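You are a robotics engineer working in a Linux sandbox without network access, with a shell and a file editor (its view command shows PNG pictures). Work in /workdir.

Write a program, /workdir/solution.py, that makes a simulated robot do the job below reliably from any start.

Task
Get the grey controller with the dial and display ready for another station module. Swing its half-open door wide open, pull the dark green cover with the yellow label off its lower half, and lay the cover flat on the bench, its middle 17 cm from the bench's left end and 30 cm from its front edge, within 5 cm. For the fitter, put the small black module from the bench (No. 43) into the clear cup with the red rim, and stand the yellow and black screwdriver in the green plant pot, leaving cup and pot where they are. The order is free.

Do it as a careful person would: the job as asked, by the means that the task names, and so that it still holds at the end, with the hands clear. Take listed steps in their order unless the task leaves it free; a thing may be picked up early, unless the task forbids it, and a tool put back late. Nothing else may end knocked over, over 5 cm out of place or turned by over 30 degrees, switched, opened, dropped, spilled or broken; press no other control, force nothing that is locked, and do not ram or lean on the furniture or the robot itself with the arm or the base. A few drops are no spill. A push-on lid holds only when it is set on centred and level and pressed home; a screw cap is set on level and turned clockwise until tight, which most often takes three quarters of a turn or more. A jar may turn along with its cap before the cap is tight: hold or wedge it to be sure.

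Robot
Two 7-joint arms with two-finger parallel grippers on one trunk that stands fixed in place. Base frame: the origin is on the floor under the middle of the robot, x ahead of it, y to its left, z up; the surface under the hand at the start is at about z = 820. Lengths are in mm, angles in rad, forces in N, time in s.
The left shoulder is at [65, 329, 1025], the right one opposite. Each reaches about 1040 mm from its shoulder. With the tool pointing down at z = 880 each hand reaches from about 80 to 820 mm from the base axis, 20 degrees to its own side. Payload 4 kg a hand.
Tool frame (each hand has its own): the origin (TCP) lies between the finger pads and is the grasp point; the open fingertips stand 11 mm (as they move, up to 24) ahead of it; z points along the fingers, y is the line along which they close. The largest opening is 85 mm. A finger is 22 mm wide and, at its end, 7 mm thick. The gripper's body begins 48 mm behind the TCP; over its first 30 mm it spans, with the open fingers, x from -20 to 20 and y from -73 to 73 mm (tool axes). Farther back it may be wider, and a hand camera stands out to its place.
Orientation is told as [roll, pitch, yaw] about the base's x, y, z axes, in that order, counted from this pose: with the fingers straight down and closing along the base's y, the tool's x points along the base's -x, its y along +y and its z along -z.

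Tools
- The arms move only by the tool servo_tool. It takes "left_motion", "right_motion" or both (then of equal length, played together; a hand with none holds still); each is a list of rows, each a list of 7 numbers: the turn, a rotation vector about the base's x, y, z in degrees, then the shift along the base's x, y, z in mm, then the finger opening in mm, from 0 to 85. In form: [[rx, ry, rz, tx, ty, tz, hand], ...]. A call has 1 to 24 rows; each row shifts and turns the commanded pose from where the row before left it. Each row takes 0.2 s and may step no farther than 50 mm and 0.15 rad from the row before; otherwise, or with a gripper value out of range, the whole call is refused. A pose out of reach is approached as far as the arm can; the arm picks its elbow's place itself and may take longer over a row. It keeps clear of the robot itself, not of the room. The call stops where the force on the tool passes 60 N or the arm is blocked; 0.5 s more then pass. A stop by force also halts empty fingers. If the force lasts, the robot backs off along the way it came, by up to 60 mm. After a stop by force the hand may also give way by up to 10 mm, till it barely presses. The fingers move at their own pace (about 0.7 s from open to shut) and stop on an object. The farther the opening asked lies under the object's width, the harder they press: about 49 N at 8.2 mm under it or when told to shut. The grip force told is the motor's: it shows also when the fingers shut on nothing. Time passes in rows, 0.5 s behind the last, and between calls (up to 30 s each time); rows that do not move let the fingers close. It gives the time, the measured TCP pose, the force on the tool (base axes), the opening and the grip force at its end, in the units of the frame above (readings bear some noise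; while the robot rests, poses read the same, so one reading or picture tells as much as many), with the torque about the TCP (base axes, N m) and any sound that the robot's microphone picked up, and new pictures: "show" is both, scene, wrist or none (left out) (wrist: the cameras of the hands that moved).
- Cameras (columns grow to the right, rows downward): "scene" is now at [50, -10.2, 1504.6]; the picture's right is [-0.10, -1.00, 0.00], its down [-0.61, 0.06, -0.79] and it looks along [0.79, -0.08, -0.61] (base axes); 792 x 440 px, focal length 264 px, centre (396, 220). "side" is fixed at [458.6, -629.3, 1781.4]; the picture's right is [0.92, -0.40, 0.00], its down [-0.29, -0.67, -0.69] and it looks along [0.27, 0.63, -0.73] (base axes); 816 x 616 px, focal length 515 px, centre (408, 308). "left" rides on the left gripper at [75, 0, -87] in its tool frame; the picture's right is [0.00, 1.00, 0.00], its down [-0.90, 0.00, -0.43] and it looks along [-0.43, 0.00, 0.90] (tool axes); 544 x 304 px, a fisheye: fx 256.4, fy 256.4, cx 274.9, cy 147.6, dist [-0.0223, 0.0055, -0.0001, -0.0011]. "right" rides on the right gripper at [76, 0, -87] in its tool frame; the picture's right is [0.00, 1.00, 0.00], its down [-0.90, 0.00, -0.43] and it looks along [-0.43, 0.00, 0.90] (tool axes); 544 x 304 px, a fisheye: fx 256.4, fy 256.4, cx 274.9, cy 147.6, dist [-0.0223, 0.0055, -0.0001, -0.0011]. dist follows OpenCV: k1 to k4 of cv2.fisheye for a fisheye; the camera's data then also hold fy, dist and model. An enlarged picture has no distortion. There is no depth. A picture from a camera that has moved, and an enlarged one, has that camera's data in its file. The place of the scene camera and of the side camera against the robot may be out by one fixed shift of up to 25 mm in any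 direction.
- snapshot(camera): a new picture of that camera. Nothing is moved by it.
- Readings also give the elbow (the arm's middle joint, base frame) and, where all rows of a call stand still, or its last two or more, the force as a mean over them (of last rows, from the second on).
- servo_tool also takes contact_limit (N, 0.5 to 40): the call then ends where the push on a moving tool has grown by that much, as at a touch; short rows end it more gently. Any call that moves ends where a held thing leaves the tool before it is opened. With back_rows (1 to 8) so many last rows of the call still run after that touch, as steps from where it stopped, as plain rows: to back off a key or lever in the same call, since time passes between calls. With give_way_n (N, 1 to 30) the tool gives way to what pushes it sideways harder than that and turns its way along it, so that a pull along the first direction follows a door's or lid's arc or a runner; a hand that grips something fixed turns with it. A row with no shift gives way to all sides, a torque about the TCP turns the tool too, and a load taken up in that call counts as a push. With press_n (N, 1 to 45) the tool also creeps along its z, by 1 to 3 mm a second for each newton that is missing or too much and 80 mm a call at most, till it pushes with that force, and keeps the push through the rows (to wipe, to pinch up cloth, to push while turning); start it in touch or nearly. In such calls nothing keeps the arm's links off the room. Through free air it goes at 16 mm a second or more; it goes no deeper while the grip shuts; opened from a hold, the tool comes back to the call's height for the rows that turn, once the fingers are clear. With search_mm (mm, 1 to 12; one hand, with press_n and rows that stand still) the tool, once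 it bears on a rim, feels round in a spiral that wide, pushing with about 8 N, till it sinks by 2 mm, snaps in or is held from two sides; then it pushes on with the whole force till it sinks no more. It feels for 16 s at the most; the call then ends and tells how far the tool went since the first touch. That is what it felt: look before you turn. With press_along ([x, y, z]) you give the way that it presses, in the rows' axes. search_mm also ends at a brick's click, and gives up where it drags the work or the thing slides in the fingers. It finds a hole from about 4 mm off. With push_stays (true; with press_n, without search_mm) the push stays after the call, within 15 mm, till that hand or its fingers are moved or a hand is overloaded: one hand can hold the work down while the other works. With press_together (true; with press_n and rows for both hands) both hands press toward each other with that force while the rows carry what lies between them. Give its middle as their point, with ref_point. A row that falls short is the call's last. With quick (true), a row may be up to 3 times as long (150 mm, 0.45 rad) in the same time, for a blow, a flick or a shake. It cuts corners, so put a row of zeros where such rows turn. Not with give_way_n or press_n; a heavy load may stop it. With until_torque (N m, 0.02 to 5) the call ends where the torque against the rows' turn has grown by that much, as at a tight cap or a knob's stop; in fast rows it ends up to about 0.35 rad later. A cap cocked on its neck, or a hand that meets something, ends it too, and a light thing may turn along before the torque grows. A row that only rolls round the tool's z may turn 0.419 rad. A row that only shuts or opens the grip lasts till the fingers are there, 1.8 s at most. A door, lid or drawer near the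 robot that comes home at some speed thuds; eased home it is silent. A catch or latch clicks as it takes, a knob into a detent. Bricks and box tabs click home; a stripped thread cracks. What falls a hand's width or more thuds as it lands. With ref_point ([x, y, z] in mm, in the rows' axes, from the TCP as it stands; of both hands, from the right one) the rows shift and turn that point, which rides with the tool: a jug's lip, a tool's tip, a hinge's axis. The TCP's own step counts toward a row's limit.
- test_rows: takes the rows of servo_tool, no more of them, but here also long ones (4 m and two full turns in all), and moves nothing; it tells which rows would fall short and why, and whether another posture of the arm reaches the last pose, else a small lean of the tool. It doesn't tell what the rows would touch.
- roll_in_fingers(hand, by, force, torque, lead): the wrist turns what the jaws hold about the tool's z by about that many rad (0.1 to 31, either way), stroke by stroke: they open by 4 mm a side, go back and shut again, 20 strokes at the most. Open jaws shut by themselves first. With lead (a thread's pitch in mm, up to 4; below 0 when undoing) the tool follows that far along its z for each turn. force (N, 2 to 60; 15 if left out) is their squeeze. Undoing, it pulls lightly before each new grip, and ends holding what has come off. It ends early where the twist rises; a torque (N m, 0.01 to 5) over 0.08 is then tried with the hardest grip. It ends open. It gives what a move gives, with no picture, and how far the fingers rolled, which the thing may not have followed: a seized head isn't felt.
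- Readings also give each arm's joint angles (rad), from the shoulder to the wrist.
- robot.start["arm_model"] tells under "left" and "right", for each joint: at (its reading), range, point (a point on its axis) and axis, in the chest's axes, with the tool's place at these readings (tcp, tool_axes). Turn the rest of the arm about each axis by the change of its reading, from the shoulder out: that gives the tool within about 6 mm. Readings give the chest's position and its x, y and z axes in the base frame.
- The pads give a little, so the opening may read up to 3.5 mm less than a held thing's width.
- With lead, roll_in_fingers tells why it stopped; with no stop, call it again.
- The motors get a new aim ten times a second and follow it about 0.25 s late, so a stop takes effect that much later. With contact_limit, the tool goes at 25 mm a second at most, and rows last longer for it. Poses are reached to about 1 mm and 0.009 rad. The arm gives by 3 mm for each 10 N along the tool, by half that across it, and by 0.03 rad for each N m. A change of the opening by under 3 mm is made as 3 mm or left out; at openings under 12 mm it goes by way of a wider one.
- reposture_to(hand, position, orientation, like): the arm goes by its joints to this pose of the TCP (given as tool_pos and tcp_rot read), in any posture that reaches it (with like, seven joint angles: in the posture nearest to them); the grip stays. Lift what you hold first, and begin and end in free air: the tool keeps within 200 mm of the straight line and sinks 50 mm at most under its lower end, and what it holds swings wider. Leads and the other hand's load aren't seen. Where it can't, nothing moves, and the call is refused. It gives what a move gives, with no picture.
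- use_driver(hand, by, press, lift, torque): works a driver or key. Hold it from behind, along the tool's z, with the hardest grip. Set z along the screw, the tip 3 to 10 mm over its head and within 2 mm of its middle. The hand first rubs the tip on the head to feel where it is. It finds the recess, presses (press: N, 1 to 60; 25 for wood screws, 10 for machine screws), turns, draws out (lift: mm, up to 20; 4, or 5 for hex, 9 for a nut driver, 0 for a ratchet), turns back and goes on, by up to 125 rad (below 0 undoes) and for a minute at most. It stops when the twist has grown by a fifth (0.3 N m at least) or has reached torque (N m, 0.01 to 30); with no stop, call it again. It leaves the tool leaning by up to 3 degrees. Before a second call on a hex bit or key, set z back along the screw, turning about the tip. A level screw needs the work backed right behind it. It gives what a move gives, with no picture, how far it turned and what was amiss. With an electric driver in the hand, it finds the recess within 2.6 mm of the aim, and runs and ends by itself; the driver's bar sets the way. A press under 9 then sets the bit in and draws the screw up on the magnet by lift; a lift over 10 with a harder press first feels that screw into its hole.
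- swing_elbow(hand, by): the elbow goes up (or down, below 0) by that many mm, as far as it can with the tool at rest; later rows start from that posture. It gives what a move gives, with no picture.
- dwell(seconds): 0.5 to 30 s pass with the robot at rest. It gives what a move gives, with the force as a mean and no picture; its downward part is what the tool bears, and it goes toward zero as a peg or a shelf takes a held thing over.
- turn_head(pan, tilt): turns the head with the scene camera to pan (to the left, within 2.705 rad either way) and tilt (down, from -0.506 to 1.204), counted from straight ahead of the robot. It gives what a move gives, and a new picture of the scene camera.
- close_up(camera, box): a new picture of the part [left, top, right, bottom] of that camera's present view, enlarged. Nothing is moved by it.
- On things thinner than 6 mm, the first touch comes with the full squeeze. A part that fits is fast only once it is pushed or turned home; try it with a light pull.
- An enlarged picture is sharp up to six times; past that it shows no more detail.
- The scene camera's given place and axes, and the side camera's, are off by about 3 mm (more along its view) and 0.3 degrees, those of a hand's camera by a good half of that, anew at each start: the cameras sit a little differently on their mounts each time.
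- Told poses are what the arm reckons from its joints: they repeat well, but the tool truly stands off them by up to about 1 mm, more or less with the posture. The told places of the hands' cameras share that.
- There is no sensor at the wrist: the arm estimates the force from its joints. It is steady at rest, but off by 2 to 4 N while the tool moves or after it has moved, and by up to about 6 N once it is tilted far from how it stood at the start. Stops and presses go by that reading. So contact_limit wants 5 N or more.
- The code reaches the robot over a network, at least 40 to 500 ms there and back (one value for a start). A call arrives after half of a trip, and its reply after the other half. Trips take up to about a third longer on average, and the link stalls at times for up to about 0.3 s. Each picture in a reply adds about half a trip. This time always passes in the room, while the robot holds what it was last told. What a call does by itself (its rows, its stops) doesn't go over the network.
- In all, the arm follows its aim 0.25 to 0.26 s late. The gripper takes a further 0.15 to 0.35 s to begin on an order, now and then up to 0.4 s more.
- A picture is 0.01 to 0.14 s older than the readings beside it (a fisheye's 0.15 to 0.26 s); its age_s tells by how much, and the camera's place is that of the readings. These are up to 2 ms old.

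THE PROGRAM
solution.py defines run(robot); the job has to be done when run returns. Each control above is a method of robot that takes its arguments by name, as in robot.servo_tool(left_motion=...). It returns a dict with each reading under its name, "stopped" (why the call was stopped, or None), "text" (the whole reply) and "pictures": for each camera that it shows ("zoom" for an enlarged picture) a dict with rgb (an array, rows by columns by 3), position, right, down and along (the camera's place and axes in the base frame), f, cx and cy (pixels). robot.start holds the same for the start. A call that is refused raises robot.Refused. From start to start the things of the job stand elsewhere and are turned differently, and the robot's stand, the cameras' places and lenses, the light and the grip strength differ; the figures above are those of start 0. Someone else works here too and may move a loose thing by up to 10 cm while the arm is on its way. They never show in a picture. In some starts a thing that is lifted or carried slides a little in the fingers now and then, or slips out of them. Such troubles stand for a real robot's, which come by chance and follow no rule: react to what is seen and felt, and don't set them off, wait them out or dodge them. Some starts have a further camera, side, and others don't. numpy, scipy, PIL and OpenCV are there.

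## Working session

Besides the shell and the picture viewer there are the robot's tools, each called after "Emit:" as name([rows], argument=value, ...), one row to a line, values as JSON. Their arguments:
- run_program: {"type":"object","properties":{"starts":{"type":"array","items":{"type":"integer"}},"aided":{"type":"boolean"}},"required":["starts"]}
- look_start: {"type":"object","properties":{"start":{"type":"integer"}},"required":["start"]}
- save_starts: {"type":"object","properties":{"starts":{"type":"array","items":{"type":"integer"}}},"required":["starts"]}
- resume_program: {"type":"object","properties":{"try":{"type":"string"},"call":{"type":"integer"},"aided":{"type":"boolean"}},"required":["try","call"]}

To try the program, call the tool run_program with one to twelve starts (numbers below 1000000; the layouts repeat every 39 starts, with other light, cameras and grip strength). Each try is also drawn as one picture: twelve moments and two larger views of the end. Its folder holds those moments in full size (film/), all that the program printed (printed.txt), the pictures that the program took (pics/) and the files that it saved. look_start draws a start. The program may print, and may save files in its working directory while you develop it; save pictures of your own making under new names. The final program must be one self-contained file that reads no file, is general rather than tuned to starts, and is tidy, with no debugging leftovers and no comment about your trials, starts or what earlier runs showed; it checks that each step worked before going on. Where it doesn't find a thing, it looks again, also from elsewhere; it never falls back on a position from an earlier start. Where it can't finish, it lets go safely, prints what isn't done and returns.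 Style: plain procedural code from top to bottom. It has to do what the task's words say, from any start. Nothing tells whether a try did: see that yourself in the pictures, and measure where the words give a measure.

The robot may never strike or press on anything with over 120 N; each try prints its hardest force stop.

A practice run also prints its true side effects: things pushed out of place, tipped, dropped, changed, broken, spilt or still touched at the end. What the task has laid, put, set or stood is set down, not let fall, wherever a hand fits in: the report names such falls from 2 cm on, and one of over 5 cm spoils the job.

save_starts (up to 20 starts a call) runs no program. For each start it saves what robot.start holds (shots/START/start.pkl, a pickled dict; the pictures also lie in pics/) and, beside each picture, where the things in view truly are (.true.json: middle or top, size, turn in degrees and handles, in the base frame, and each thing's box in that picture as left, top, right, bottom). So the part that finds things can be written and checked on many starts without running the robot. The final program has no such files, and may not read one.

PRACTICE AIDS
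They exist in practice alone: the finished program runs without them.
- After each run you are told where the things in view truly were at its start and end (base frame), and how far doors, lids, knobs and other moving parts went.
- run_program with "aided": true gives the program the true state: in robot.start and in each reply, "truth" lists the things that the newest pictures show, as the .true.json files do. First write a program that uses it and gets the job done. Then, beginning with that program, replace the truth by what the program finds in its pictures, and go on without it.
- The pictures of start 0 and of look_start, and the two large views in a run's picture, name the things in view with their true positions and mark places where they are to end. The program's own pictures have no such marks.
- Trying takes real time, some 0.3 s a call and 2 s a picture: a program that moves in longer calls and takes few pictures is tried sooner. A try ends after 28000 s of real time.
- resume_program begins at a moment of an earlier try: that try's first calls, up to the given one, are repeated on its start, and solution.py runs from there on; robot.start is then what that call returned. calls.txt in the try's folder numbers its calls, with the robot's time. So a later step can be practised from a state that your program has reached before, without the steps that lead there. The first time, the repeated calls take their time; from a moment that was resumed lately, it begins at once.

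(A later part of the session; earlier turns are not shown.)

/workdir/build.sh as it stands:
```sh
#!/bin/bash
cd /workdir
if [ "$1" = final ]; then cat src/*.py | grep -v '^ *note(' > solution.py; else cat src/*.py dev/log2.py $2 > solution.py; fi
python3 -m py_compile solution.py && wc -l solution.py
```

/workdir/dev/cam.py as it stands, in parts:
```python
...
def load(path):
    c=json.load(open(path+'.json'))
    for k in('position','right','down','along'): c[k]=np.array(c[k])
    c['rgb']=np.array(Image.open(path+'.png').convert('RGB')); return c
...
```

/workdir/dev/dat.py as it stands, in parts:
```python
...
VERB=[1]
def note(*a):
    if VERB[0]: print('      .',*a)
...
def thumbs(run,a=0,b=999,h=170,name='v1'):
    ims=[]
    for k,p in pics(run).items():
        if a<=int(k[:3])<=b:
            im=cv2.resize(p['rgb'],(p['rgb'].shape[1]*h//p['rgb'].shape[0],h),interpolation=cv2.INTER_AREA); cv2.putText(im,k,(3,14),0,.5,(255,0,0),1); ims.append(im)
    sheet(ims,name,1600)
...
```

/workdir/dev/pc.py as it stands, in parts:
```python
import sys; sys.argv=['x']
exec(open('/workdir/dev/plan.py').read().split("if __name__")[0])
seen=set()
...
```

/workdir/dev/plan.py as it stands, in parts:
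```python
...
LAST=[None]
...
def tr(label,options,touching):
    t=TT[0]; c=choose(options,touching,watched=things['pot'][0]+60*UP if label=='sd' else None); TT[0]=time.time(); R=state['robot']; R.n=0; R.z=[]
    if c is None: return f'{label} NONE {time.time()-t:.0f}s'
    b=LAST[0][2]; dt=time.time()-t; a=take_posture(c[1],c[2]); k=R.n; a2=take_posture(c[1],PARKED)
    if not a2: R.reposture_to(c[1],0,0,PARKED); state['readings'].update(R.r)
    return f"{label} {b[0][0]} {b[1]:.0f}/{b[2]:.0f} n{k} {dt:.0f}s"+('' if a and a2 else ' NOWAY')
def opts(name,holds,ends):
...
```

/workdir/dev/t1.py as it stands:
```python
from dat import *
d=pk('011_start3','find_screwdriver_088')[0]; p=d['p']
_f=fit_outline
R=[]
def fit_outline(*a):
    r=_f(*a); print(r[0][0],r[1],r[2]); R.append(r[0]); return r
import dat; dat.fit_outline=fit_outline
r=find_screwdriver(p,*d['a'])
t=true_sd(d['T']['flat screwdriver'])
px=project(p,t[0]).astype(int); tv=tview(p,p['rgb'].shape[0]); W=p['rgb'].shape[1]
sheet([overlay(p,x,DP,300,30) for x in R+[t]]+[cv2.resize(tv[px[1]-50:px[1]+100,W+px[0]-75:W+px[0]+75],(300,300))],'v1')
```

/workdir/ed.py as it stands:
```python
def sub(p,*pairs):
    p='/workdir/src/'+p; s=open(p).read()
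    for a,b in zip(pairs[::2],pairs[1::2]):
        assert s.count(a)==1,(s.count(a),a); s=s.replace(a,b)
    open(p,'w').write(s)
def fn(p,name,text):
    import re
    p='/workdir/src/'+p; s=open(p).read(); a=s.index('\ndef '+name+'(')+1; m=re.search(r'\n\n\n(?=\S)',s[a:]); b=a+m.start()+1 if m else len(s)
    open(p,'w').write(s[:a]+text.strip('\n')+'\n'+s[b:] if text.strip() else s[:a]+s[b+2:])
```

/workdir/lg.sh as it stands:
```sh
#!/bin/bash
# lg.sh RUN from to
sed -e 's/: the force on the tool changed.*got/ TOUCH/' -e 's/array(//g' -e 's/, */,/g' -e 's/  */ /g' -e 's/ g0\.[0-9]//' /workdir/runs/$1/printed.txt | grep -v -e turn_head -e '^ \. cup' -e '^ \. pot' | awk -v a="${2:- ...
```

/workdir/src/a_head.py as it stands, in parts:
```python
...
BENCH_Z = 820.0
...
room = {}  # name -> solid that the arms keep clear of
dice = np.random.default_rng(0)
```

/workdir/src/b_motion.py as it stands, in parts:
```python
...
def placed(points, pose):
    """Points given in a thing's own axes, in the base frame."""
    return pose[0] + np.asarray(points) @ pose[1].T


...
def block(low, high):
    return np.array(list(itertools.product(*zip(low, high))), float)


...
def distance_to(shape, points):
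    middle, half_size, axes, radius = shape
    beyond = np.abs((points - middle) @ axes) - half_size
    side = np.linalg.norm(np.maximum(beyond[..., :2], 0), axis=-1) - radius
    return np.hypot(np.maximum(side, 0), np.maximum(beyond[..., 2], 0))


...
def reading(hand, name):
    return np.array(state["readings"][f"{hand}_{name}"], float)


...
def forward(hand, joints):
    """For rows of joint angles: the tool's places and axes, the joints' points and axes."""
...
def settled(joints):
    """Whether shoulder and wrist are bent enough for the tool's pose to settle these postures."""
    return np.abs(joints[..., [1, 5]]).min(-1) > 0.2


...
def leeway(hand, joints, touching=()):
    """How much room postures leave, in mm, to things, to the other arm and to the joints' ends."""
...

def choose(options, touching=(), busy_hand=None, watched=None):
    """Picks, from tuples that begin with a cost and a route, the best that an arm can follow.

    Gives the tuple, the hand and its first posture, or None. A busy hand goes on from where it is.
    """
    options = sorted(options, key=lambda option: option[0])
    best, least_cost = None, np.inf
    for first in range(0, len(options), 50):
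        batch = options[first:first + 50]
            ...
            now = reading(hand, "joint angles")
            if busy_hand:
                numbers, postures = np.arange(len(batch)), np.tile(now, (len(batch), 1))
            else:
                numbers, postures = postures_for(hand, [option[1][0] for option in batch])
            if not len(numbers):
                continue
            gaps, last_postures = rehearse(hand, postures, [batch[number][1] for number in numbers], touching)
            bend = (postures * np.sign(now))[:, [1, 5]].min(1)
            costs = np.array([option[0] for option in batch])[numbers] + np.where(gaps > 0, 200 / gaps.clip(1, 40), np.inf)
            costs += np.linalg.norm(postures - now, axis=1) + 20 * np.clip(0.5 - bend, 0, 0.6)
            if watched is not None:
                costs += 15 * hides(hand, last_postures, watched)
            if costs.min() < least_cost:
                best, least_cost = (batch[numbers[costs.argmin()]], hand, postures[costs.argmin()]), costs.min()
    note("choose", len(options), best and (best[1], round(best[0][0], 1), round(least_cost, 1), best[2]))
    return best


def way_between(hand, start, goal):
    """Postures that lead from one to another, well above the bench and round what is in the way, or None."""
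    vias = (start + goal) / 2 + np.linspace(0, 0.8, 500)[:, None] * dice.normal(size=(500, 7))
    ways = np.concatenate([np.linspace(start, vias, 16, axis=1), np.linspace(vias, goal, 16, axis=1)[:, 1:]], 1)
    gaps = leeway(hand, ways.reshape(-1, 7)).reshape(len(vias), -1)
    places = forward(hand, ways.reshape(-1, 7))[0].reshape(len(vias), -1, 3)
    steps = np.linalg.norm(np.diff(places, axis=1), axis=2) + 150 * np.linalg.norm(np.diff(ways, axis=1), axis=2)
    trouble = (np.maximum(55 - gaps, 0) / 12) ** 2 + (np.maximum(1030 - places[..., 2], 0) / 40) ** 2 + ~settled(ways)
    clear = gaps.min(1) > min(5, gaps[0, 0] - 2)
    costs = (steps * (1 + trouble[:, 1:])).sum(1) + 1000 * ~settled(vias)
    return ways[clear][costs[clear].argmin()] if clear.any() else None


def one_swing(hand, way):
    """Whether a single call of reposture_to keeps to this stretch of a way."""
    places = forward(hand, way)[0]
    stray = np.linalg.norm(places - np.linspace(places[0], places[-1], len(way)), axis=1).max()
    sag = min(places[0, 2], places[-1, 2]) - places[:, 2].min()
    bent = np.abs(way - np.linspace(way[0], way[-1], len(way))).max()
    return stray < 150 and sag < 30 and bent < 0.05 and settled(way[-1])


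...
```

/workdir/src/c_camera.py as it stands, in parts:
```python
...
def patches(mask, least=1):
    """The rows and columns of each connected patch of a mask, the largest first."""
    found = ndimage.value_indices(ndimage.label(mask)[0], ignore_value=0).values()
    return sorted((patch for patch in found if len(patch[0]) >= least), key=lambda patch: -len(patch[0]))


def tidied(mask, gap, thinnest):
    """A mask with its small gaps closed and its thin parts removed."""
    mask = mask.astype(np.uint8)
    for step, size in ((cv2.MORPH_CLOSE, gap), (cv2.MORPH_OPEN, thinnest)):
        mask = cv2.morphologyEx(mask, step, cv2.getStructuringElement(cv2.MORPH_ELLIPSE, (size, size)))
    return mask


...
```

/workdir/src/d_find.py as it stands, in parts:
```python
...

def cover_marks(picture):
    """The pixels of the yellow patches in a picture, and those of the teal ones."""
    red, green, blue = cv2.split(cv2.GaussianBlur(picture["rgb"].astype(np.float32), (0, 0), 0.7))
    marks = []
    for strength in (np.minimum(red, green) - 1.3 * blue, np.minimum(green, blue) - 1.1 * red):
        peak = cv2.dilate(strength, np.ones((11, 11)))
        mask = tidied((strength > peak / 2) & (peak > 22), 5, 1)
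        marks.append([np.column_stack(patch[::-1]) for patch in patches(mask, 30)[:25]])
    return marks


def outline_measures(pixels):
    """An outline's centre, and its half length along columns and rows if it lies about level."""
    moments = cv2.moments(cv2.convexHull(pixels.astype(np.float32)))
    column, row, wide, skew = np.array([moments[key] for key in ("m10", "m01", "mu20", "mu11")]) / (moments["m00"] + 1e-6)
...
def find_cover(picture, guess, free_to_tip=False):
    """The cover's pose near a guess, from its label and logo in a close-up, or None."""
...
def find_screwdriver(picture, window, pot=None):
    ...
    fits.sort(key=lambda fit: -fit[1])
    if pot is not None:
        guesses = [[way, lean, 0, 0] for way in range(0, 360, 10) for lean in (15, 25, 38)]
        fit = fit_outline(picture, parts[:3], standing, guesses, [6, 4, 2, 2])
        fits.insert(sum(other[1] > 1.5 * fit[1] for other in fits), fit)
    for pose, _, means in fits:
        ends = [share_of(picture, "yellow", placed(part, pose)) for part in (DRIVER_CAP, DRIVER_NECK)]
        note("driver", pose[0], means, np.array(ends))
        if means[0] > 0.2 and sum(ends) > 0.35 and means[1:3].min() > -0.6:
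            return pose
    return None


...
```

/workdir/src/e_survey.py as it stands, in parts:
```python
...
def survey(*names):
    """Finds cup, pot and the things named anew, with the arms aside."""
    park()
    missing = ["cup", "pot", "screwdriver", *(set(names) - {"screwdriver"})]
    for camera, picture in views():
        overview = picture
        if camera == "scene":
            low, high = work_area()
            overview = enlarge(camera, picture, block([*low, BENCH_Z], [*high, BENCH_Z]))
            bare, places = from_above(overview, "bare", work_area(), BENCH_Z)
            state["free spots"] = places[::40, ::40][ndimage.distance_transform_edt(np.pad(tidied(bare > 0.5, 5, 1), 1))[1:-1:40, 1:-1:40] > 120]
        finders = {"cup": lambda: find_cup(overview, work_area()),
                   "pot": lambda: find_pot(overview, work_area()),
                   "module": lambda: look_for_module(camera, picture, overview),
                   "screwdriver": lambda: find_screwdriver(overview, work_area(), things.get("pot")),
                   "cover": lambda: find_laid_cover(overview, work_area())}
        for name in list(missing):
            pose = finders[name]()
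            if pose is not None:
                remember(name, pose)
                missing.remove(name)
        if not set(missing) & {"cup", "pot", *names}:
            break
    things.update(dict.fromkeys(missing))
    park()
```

```bash
cd /workdir; ./lg.sh 012_start17 7 45 | grep -v -e '^ T' | cut -c1-130; ./lg.sh 012_start19 8 32 | grep -e 'door' -e '^ \[' -e == | cut -c1-120; cd dev; sed -i "s/pk('011_start3','find_screwdriver_088')/pk(sys.argv[1],'find_screwdriver_'+sys.argv[2])/" t1.py; python3 -W ignore t1.py 012_start20 086; python3 -c "
from dat import *
thumbs('012_start17',8,45,260,'v2')"
```

```text
 [8] close_up scene
 [9] close_up scene
 . choose 5 ('left',0.0,9.2,[ 0.72,0.99,-0.59,1.01,2.19,1.8 ,-1.84]))
 [10] 33.8 repos l p[511.8,242.2,1019.6] w85.3 F[0.2,2.2,-2.0] dq 0.17 
 !! reposture_to it found no way there; nothing moved
 [12] 36.5 repos l p[625.6,106.4,1064.4] w85.3 F[0.7,1.6,0.0] dq 0.06 
 [13] 39.0 repos l p[683.9,-30.7,1220.4] w85.3 F[-0.8,2.4,-0.8] dq 0.03 
 . choose 1 ('left',0.0,5.3,[ 0.73,0.99,-0.56,1.01,2.17,1.79,-1.85]))
 [14] snapshot left
 [15] close_up left
 [16] 46.8 repos l p[632.7,57.9,1566.2] w85.3 F[1.1,1.0,-1.1] dq 0.01 
 [17] 48.2 repos l p[601.1,59.2,1611.3] w85.3 F[0.7,1.1,-2.2] dq 0.01 
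 [18] 49.6 repos l p[565.8,58.6,1655.2] w85.3 F[0.4,1.4,-0.3] dq 0.03 
 [19] 51.1 repos l p[523.4,60.3,1701.4] w85.3 F[0.1,1.2,-1.4] dq 0.03 
 [20] 52.4 repos l p[576.0,123.7,1659.4] w85.3 F[0.8,0.3,0.5] dq 0.01 
 [21] 56.2 repos l p[428.3,747.5,1245.4] w85.3 F[-0.2,-0.1,-0.9] dq 0.05 
 [22] 58.2 repos l p[212.5,786.2,1142.5] w85.3 F[-0.9,0.1,-0.2] dq 0.05 
 . choose 5 ('left',2.0,10.9,[ 0.98,0.53,-0. ,1.88,2. ,1.43,-2.47]))
 [23] 62.4 repos l p[382.5,527.0,1055.3] w85.3 F[0.7,2.4,0.1] dq 0.01 
 [24] 63.9 repos l p[387.4,485.3,1045.3] w85.3 F[-1.2,0.8,0.8] dq 0.04 
 [25] 65.3 repos l p[387.0,445.7,1035.3] w85.3 F[-1.3,1.6,-1.5] dq 0.03 
 [26] 66.7 repos l p[383.3,410.5,1028.0] w85.3 F[0.5,1.2,-0.2] dq 0.01 
 [27] 68.1 repos l p[376.9,377.4,1020.8] w85.3 F[-0.5,3.3,1.5] dq 0.06 
 [28] 69.5 repos l p[368.2,346.6,1014.5] w85.3 F[-1.0,1.5,-1.3] dq 0.03 
 [29] 70.9 repos l p[358.6,319.5,1008.3] w85.3 F[-0.4,0.9,1.3] dq 0.01 
 [30] 72.3 repos l p[347.6,294.7,1003.8] w85.3 F[1.1,2.6,-1.3] dq 0.08 
 [31] 73.7 repos l p[335.6,271.3,999.8] w85.3 F[2.5,0.3,-0.5] dq 0.03 
 [32] 75.2 repos l p[323.7,249.2,995.9] w85.3 F[1.2,1.6,2.0] dq 0.10 
 !! reposture_to it found no way there; nothing moved
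 [34] 79.4 repos l p[519.0,142.8,1123.8] w85.3 F[-0.4,1.5,-0.2] dq 0.01 
 [35] 82.5 repos l p[594.9,31.1,1209.2] w85.3 F[0.5,1.8,-2.5] dq 0.02 
 . choose 1 ('left',2.0,7.0,[ 1. ,0.53,0.02,1.87,1.99,1.42,-2.47]))
 [36] snapshot left
 [37] close_up left
 [38] 88.0 repos l p[515.8,103.7,1176.9] w85.3 F[1.0,-0.3,0.4] dq 0.05 
 [39] 89.3 repos l p[499.9,93.0,1179.4] w85.3 F[1.9,-0.9,0.6] dq 0.02 
 [40] 90.7 repos l p[481.8,80.3,1183.8] w85.3 F[1.7,1.7,-1.1] dq 0.05 
 [41] 92.0 repos l p[462.3,64.7,1189.8] w85.3 F[0.8,0.0,-0.6] dq 0.08 
 [42] 93.3 repos l p[441.5,48.2,1199.5] w85.3 F[0.2,-1.1,-1.4] dq 0.11 
 [43] 94.6 repos l p[419.0,29.0,1210.0] w85.3 F[2.6,-1.2,0.4] dq 0.02 
 [44] 99.1 repos l p[364.7,693.7,1148.6] w85.3 F[0.6,0.6,2.0] dq 0.08 
 [45] 101.7 repos l p[213.9,786.2,1143.1] w85.3 F[-1.3,-0.4,-2.3] dq 0.04 
== bearings False goal [488. 187. 823.] mount [ 875.78 40.66 1219.56] shift [0. 0. 0.] None
Not done: swing the door wide open; put the module into the cup; stand the screwdriver in the pot; lay the cover on the bench
 
 [8] close_up scene
 [9] close_up scene
 [10] 29.5 repos l p[382.1,183.3,1047.1] w85.0 F[0.0,-0.2,-0.5] dq 0.00 
 [11] 31.4 repos l p[225.7,65.1,1036.9] w85.0 F[0.2,0.4,0.2] dq 0.07 
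 [13] 34.5 repos l p[544.1,-15.7,1062.4] w85.0 F[-0.9,0.4,0.4] dq 0.07 
 [15] 36.7 repos l p[667.1,-38.6,1119.4] w85.0 F[-1.4,0.8,0.6] dq 0.07 
 [17] 38.2 repos l p[694.2,-58.1,1166.5] w85.0 F[-1.4,-0.8,1.0] dq 0.08 
 [18] 39.6 repos l p[691.8,-90.6,1221.6] w85.0 F[-0.9,-1.0,1.9] dq 0.07 
 [19] snapshot left
 [20] close_up left
 [21] 43.4 repos l p[563.9,-26.3,1511.4] w85.0 F[-0.4,-0.6,1.6] dq 0.01 
 [22] 48.1 repos l p[480.8,681.5,1219.0] w85.0 F[-0.3,-0.3,0.6] dq 0.08 
 [23] 51.1 repos l p[212.5,786.7,1142.9] w85.0 F[-0.1,0.7,0.7] dq 0.03 
== bearings True goal [494.42 119.27 823. ] mount [ 883.15 -27.88 1222.73] shift [-0.73 -7.62 2.33] 80.5
 [26] close_up scene
== door_is_open
 . door 80.5
== door_is_open -> False 7
== open_door
 [27] 61.0 repos l p[459.0,167.0,1132.4] w85.0 F[-0.3,-0.4,1.0] dq 0.01 
 T controller door [726.0,138.0,1277.0] None None 75.9
 [28] 64.3 repos l p[534.0,-4.6,1362.3] w85.0 F[-0.3,-0.8,1.9] dq 0.06 
 [29] 66.4 servo l p[534.0,-4.2,1362.6] w0.0 g32.3 F[-0.5,-1.3,2.0] 
 T controller door [728.0,192.0,1277.0] None None 96.6
 [30] 71.8 servo l p[605.6,186.1,1333.6] w0.0 g32.2 F[-0.3,0.0,1.9] 
 T controller door [811.0,297.0,1277.0] None None 148.9
 [31] 77.2 servo l p[732.2,379.8,1333.2] w0.0 g32.1 F[-0.1,-0.8,1.4] 
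 T controller door [843.0,308.0,1277.0] None None 161.6
 [32] 79.2 servo l p[786.0,404.4,1332.8] w0.0 g31.8 F[-1.7,-0.7,2.4] 
[ 855.3 -563.5  835.5] 390.47175987337414 [ 0.4  0.8 -0.1  0. ]
[ 855.  -561.7  835.5] 379.18666765166 [ 0.4 -0.1  1.   0. ]
[ 715.3 -446.9  981.9] 324.5570325445482 [0.1 0.  0.9]
      . driver [ 715.3 -446.9  981.9] [0.1 0.  0.9] [0.  0.9]
      . driver [ 855.3 -563.5  835.5] [ 0.4  0.8 -0.1  0. ] [0.8 0. ]Traceback (most recent call last):
  File "/workdir/dev/t1.py", line 11, in <module>
    sheet([overlay(p,x,DP,300,30) for x in R+[t]]+[cv2.resize(tv[px[1]-50:px[1]+100,W+px[0]-75:W+px[0]+75],(300,300))],'v1')
                                                   ~~~~~~~~~~^^^^^^^^^^^^^^^^^^^^^^^^^^^^^^^^^^^^^^^^^^^^^^^^^^^^^^^^
cv2.error: OpenCV(4.12.0) /io/opencv/modules/imgproc/src/resize.cpp:4208: error: (-215:Assertion failed) !ssize.empty() in function 'resize'
```

View /workdir/pics/v1.png

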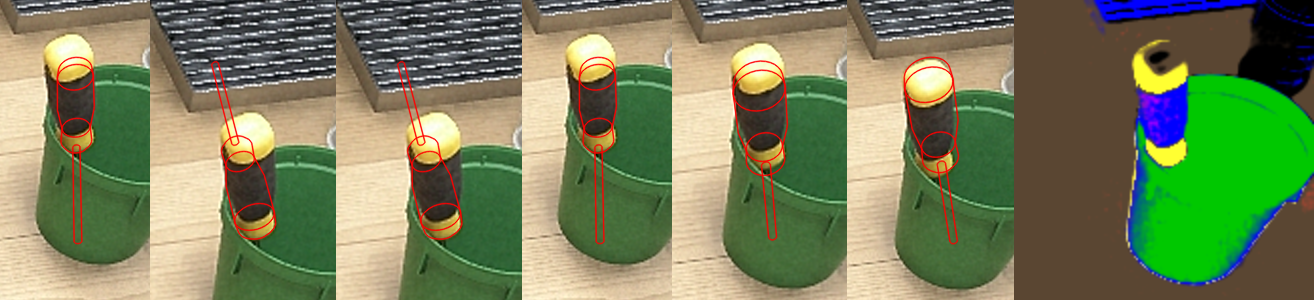

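View /workdir/pics/v2.png

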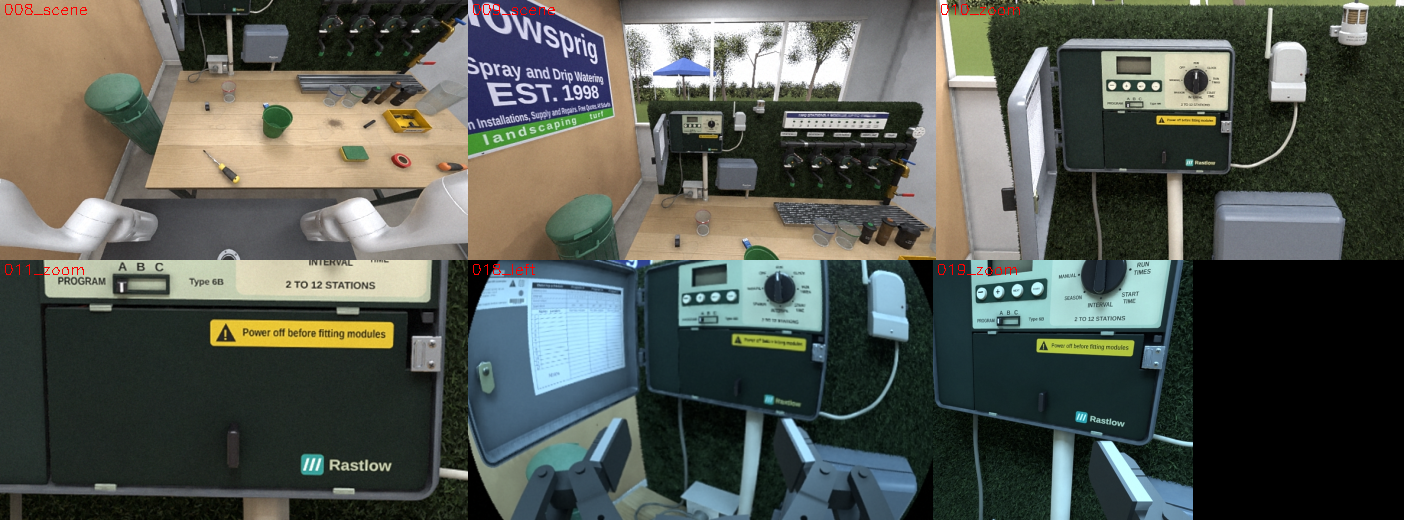

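```bash
cd /workdir && sed -n 24,30p runs/012_start19/calls.txt | cut -c1-400; ./lg.sh 012_start19 26 29 | cut -c1-200; cd dev; sed -i 's/+\[cv2.resize.*(300,300))\]//' t1.py;  python3 -W ignore t1.py 012_start20 086 >/dev/null
```

```text
24 61.0 s reposture_to
25 64.3 s reposture_to
26 66.4 s servo_tool
27 71.8 s servo_tool
28 77.2 s servo_tool
29 79.2 s servo_tool
30 80.8 s servo_tool
 [26] close_up scene
 SEEN cup [696. -41. 867.5] ERR [ 2. 2. -0.5]
 SEEN pot [ 454.4 -251.9 880. ] ERR [2.4 2.1 0. ]
 . driver [294.04 122.52 835.5 ] [0.88 0.56 0.88 2.69] [0.61 0.82]
 SEEN screwdriver [257.2 168.6 835.5] ERR [1.2 1.6 0.5]
== door_is_open
 . door 80.5
== door_is_open -> False 7
== open_door
 . choose 36 ('left',2.5,12.3,[ 0.97,0.58,-0.44,0.82,1.59,1.85,0.14]))
 [27] 61.0 repos l p[459.0,167.0,1132.4] w85.0 F[-0.3,-0.4,1.0] dq 0.01 
 T controller door [726.0,138.0,1277.0] None None 75.9
 [28] 64.3 repos l p[534.0,-4.6,1362.3] w85.0 F[-0.3,-0.8,1.9] dq 0.06 
 . choose 1 ('left',2.5,8.9,[ 0.99,0.58,-0.38,0.82,1.56,1.84,0.14]))
 [29] 66.4 servo l p[534.0,-4.2,1362.6] w0.0 g32.3 F[-0.5,-1.3,2.0] 
 T controller door [728.0,192.0,1277.0] None None 96.6
```

View /workdir/pics/v1.png

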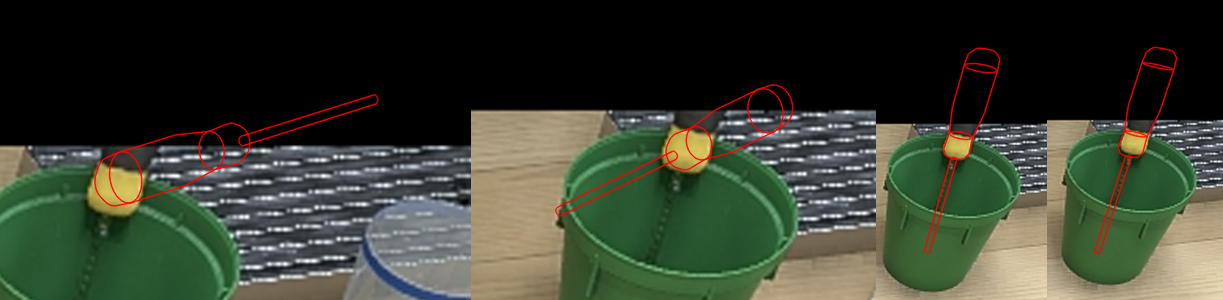

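```bash
cd /workdir && python3 - <<'E'
from ed import *
sub('e_survey.py','''block([*low, BENCH_Z], [*high, BENCH_Z]))''','''block([*low, BENCH_Z], [*high, BENCH_Z]) + block([0, 0, 0], [400, 0, 0]))''')
sub('d_find.py','''        if means[0] > 0.2 and sum(ends) > 0.35 and means[1:3].min() > -0.6:''',
'''        if means[0] > 0.2 and sum(ends) > 0.35 and (min(ends) > 0.15 or sum(means[3:]) > 0.8):''')
fn('d_find.py','cover_marks','''
def cover_marks(picture):
    """The pixels of the yellow patches in a picture, and those of the teal ones."""
    rgb = cv2.GaussianBlur(picture["rgb"].astype(np.float32), (0, 0), 0.7)
    paleness = rgb.min(2)
    white = rgb[paleness >= np.percentile(paleness, 95)].mean(0) + 1
    red, green, blue = cv2.split(rgb * white.mean() / white)
    marks = []
    for strength in (np.minimum(red, green) - 1.3 * blue, np.minimum(green, blue) - 1.3 * red):
        peak = cv2.dilate(strength, np.ones((11, 11)))
        mask = tidied((strength > peak / 2) & (peak > 22), 5, 1)
        marks.append([np.column_stack(patch[::-1]) for patch in patches(mask, 30)[:25]])
    return marks
''')
sub('b_motion.py','''            bend = (postures * np.sign(now))[:, [1, 5]].min(1)
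            costs = np.array([option[0] for option in batch])[numbers] + np.where(gaps > 0, 200 / gaps.clip(1, 40), np.inf)
            costs += np.linalg.norm(postures - now, axis=1) + 20 * np.clip(0.5 - bend, 0, 0.6)
''','''            costs = np.array([option[0] for option in batch])[numbers] + effort(hand, postures)
            costs += np.where(gaps > 0, 200 / gaps.clip(1, 40), np.inf)
''','''def choose(options''','''def effort(hand, postures):
    """The cost of getting into postures: more if far, round things, or with shoulder or wrist nearly straight."""
    now = reading(hand, "joint angles")
    bends = (postures * np.sign(now))[:, [1, 5]]
    blocked = np.any([leeway(hand, now + share * (postures - now)) < 0 for share in (0.4, 0.6, 0.8)], 0)
    return (np.linalg.norm(postures - now, axis=1) + 6 * blocked + 3 * (bends < 0).sum(1)
            + 20 * np.maximum(0.5 - np.abs(bends).min(1), 0))


def choose(options''')
fn('b_motion.py','way_between','''
def way_between(hand, start, goal):
    """Postures that lead from one to another, well above the bench and round what is in the way, or None."""
    def ways_through(vias):
        return np.concatenate([np.linspace(start, vias, 16, axis=1), np.linspace(vias, goal, 16, axis=1)[:, 1:]], 1)

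    via = (start + goal) / 2
    for count, spread in ((400, 0.8), (150, 0.3), (100, 0.15)):
        vias = via + np.linspace(0, spread, count)[:, None] * dice.normal(size=(count, 7))
        ways = ways_through(vias)
        places = forward(hand, ways.reshape(-1, 7))[0].reshape(count, -1, 3)
        by_fingers = np.min([distance_to(shape, places) for shape in room.values()], 0) - 50
        gaps = np.minimum(leeway(hand, ways.reshape(-1, 7)).reshape(count, -1), by_fingers)
        steps = np.linalg.norm(np.diff(places, axis=1), axis=2) + 150 * np.linalg.norm(np.diff(ways, axis=1), axis=2)
        trouble = (np.maximum(60 - gaps, 0) / 12) ** 2 + (np.maximum(1030 - places[..., 2], 0) / 40) ** 2 + 3 * ~settled(ways)
        lacking = np.maximum(min(20, *gaps[0, [0, -1]] - 3) - gaps.min(1), 0)
        costs = (steps * (1 + trouble[:, 1:])).sum(1) + 2000 * ~settled(vias) + 1000 * lacking
        via = vias[costs.argmin()]
    note("way", round(costs.min()), round(gaps[costs.argmin()].min()), via)
    return ways[costs.argmin()] if lacking[costs.argmin()] < 10 else None
''')
E
python3 - <<'E'
s=open('/workdir/dev/plan.py').read()
s=s.replace("k=R.n; a2","k=R.n; w=LAST[0]; a2").replace('n{k} {dt:.0f}s"','n{k} w{w[1]}/{w[2]}"')
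open('/workdir/dev/plan.py','w').write(s)
E
cat > dev/t4.py <<'E'
from dat import *
import sys
VERB[0]=0
for f in sorted(sum([glob.glob(f'/workdir/runs/{a}/find_cover*.pkl') for a in sys.argv[1:]],[])):
    d=pickle.load(open(f,'rb')); r=find_cover(d['p'],*d['a']); t=d['T']['terminal cover']
    E=lambda r: None if r is None else (placed([0,0,6],r)-t['centre']).round(1)
    if r is not None or t['centre'][2]>1000: print(f[14:-8],E(r),E(d['r']))
E
(OMP_NUM_THREADS=1 python3 -W ignore dev/plan.py 0 "[0,1,2,3,4,6,18,25,29,35]" > /tmp/p1.txt & cd dev; OMP_NUM_THREADS=1 python3 -W ignore t4.py '012_*' > /tmp/p2.txt; wait); cat /tmp/p1.txt /tmp/p2.txt
```

```text
0  [590.  20.] look r 2/10 n2 w1289/72 | door l 3/11 n3 w5373/27 | mod r 0/7 n2 w1452/55 | sd r 1/10 n2 w1521/54 | cov r 0/12 n2 w1571/70
1  [490.  70.] look r 0/11 n3 w1689/72 | door l 2/18 n3 w3236/28 | mod l 0/7 n3 w1433/48 | sd l 2/12 n3 w1840/54 | cov r 1/16 n3 w1507/70
2  [490. 120.] look r 0/11 n3 w1773/72 | door l 4/19 n3 w2532/35 | mod l 0/7 n2 w1294/66 | sd r 2/14 n2 w1469/52 | cov r 0/12 n2 w1982/51
3  [540. 170.] look r 0/11 n3 w1797/72 | door l 6/14 n2 w3091/25 | mod l 0/7 n2 w1297/53 | sd r 1/13 n3 w1765/54 | cov l 0/9 n3 w1594/70
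4  [540. 120.] look r 0/11 n3 w1789/72 | door l 3/16 n3 w4820/32 | mod r 3/11 n2 w1676/42 | sd r 2/15 n3 w3269/32 | cov l 0/9 n3 w1632/71
6  [490. 170.] look r 0/11 n3 w1848/66 | door l 2/17 n3 w5433/31 | mod r 0/7 n2 w1635/50 | sd r 2/11 n3 w2087/45 | cov l 0/18 n3 w2158/61
18  [540. 270.] look r 0/11 n3 w1921/72 | door l 5/16 n2 w1598/45 | mod l 3/10 n2 w1150/55 | sd r 3/26 n3 w3138/10 | cov l 0/9 n3 w1516/71
25  [590. 220.] look r 0/11 n3 w1907/72 | door l 4/12 n3 w1566/51 | mod l 0/7 n2 w1245/71 | sd r 1/9 n3 w1722/54 | cov l 0/9 n2 w1587/70
29  [490. 220.] look r 0/11 n3 w1857/72 | door l 2/20 n2 w3828/37 | mod l 0/7 n2 w1156/72 | sd r 2/12 n3 w2173/38 | cov l 0/9 n3 w1519/70
35  [590. 120.] look r 0/11 n3 w1729/72 | door l 2/10 n3 w2665/41 | mod l 3/10 n2 w1376/68 | sd r 2/10 n3 w1993/52 | cov l 0/10 n2 w1665/70
012_start12/find_cover_008 [ -0.9 -12.6  -3. ] [ -1.7 -12.5  -2.7]
012_start12/find_cover_018 [-3.1  3.1  2. ] [-3.3  3.   2. ]
012_start12/find_cover_091 [-2.8  3.   1.7] [-3.8  3.1  2.1]
012_start12/find_cover_099 [-1.4  5.5  0.1] [-1.6  5.6  0.1]
012_start13/find_cover_009 [13.4 -1.1 -2.9] [13.6 -1.1 -3. ]
012_start13/find_cover_018 [-2.7  0.4  1.8] [-2.8  0.3  1.8]
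012_start13/find_cover_087 [ 0.6 -0.1  0.6] [-1.1  0.1  1.2]
012_start13/find_cover_095 [-2.7  1.1  1.6] [-2.9  1.1  1.7]
012_start14/find_cover_008 [ 6.3  3.7 -4.4] [ 4.6  3.8 -3.8]
012_start14/find_cover_017 [-2.5  0.2  1.9] [-2.5  0.2  1.9]
012_start14/find_cover_084 [-0.3  0.3  1. ] [-0.8  0.2  1.2]
012_start14/find_cover_092 [-2.5  1.3  2.3] [-2.5  1.4  2.3]
012_start15/find_cover_008 [ -3.4 -16.6  -2.1] [ -3.6 -16.6  -2. ]
012_start15/find_cover_018 [-0.3  0.6  2.6] [-0.4  0.6  2.7]
012_start15/find_cover_087 [-1.5  0.8  3. ] [-1.6  0.8  3.1]
012_start15/find_cover_095 [-1.5  0.5  3.3] [-1.2  0.3  3.3]
012_start16/find_cover_008 [ 1.4 10.1 -3.5] [ 1.  10.2 -3.4]
012_start16/find_cover_019 [-3.5 -0.2  4.3] [-3.5 -0.2  4.3]
012_start16/find_cover_092 [-1.8 -0.2  3.4] [-1.5 -0.3  3.3]
012_start16/find_cover_100 [-2.5 -0.5  2.2] [-2.6 -0.5  2.2]
012_start17/find_cover_009 [-4.2 20.7 -4.4] [-4.2 20.7 -4.4]
012_start17/find_cover_015 [0.1 0.6 0.1] None
012_start17/find_cover_037 [-1.5 -1.1  0. ] None
012_start19/find_cover_008 None None
012_start19/find_cover_009 [ 3.8  9.8 -3.6] [ 3.9  9.8 -3.6]
012_start19/find_cover_020 [ 3.2  2.1 -1.3] [ 3.2  2.1 -1.3]
012_start19/find_cover_087 [ 4.4  2.  -1.9] [ 4.2  1.9 -1.7]
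012_start19/find_cover_095 [-6.  -1.9  7.1] [-6.  -1.9  7.1]
012_start19/find_cover_098 [-5.7 -1.4  6.8] [-5.9 -1.3  6.8]
012_start20/find_cover_008 [ 8.7 13.1 -0.8] [ 8.7 13.1 -0.8]
012_start20/find_cover_019 [-2.4  1.   3.5] [-2.5  1.   3.5]
012_start20/find_cover_094 [-3.3  1.1  3.7] [-2.7  1.1  3.5]
012_start20/find_cover_103 [-2.7 -1.5  1.1] [-2.6 -1.6  1.1]
```

```bash
cd /workdir && python3 - <<'E'
from ed import *
sub('e_survey.py','''block([*low, BENCH_Z], [*high, BENCH_Z]) + block([0, 0, 0], [400, 0, 0]))''','''block([*low, BENCH_Z], [high[0] + 400, high[1], BENCH_Z]))''')
E
sed -i "s/-e turn_head/-e turn_head -e '^ \\\\. way'/" lg.sh; ./build.sh dev
```

```text
1319 solution.py
```

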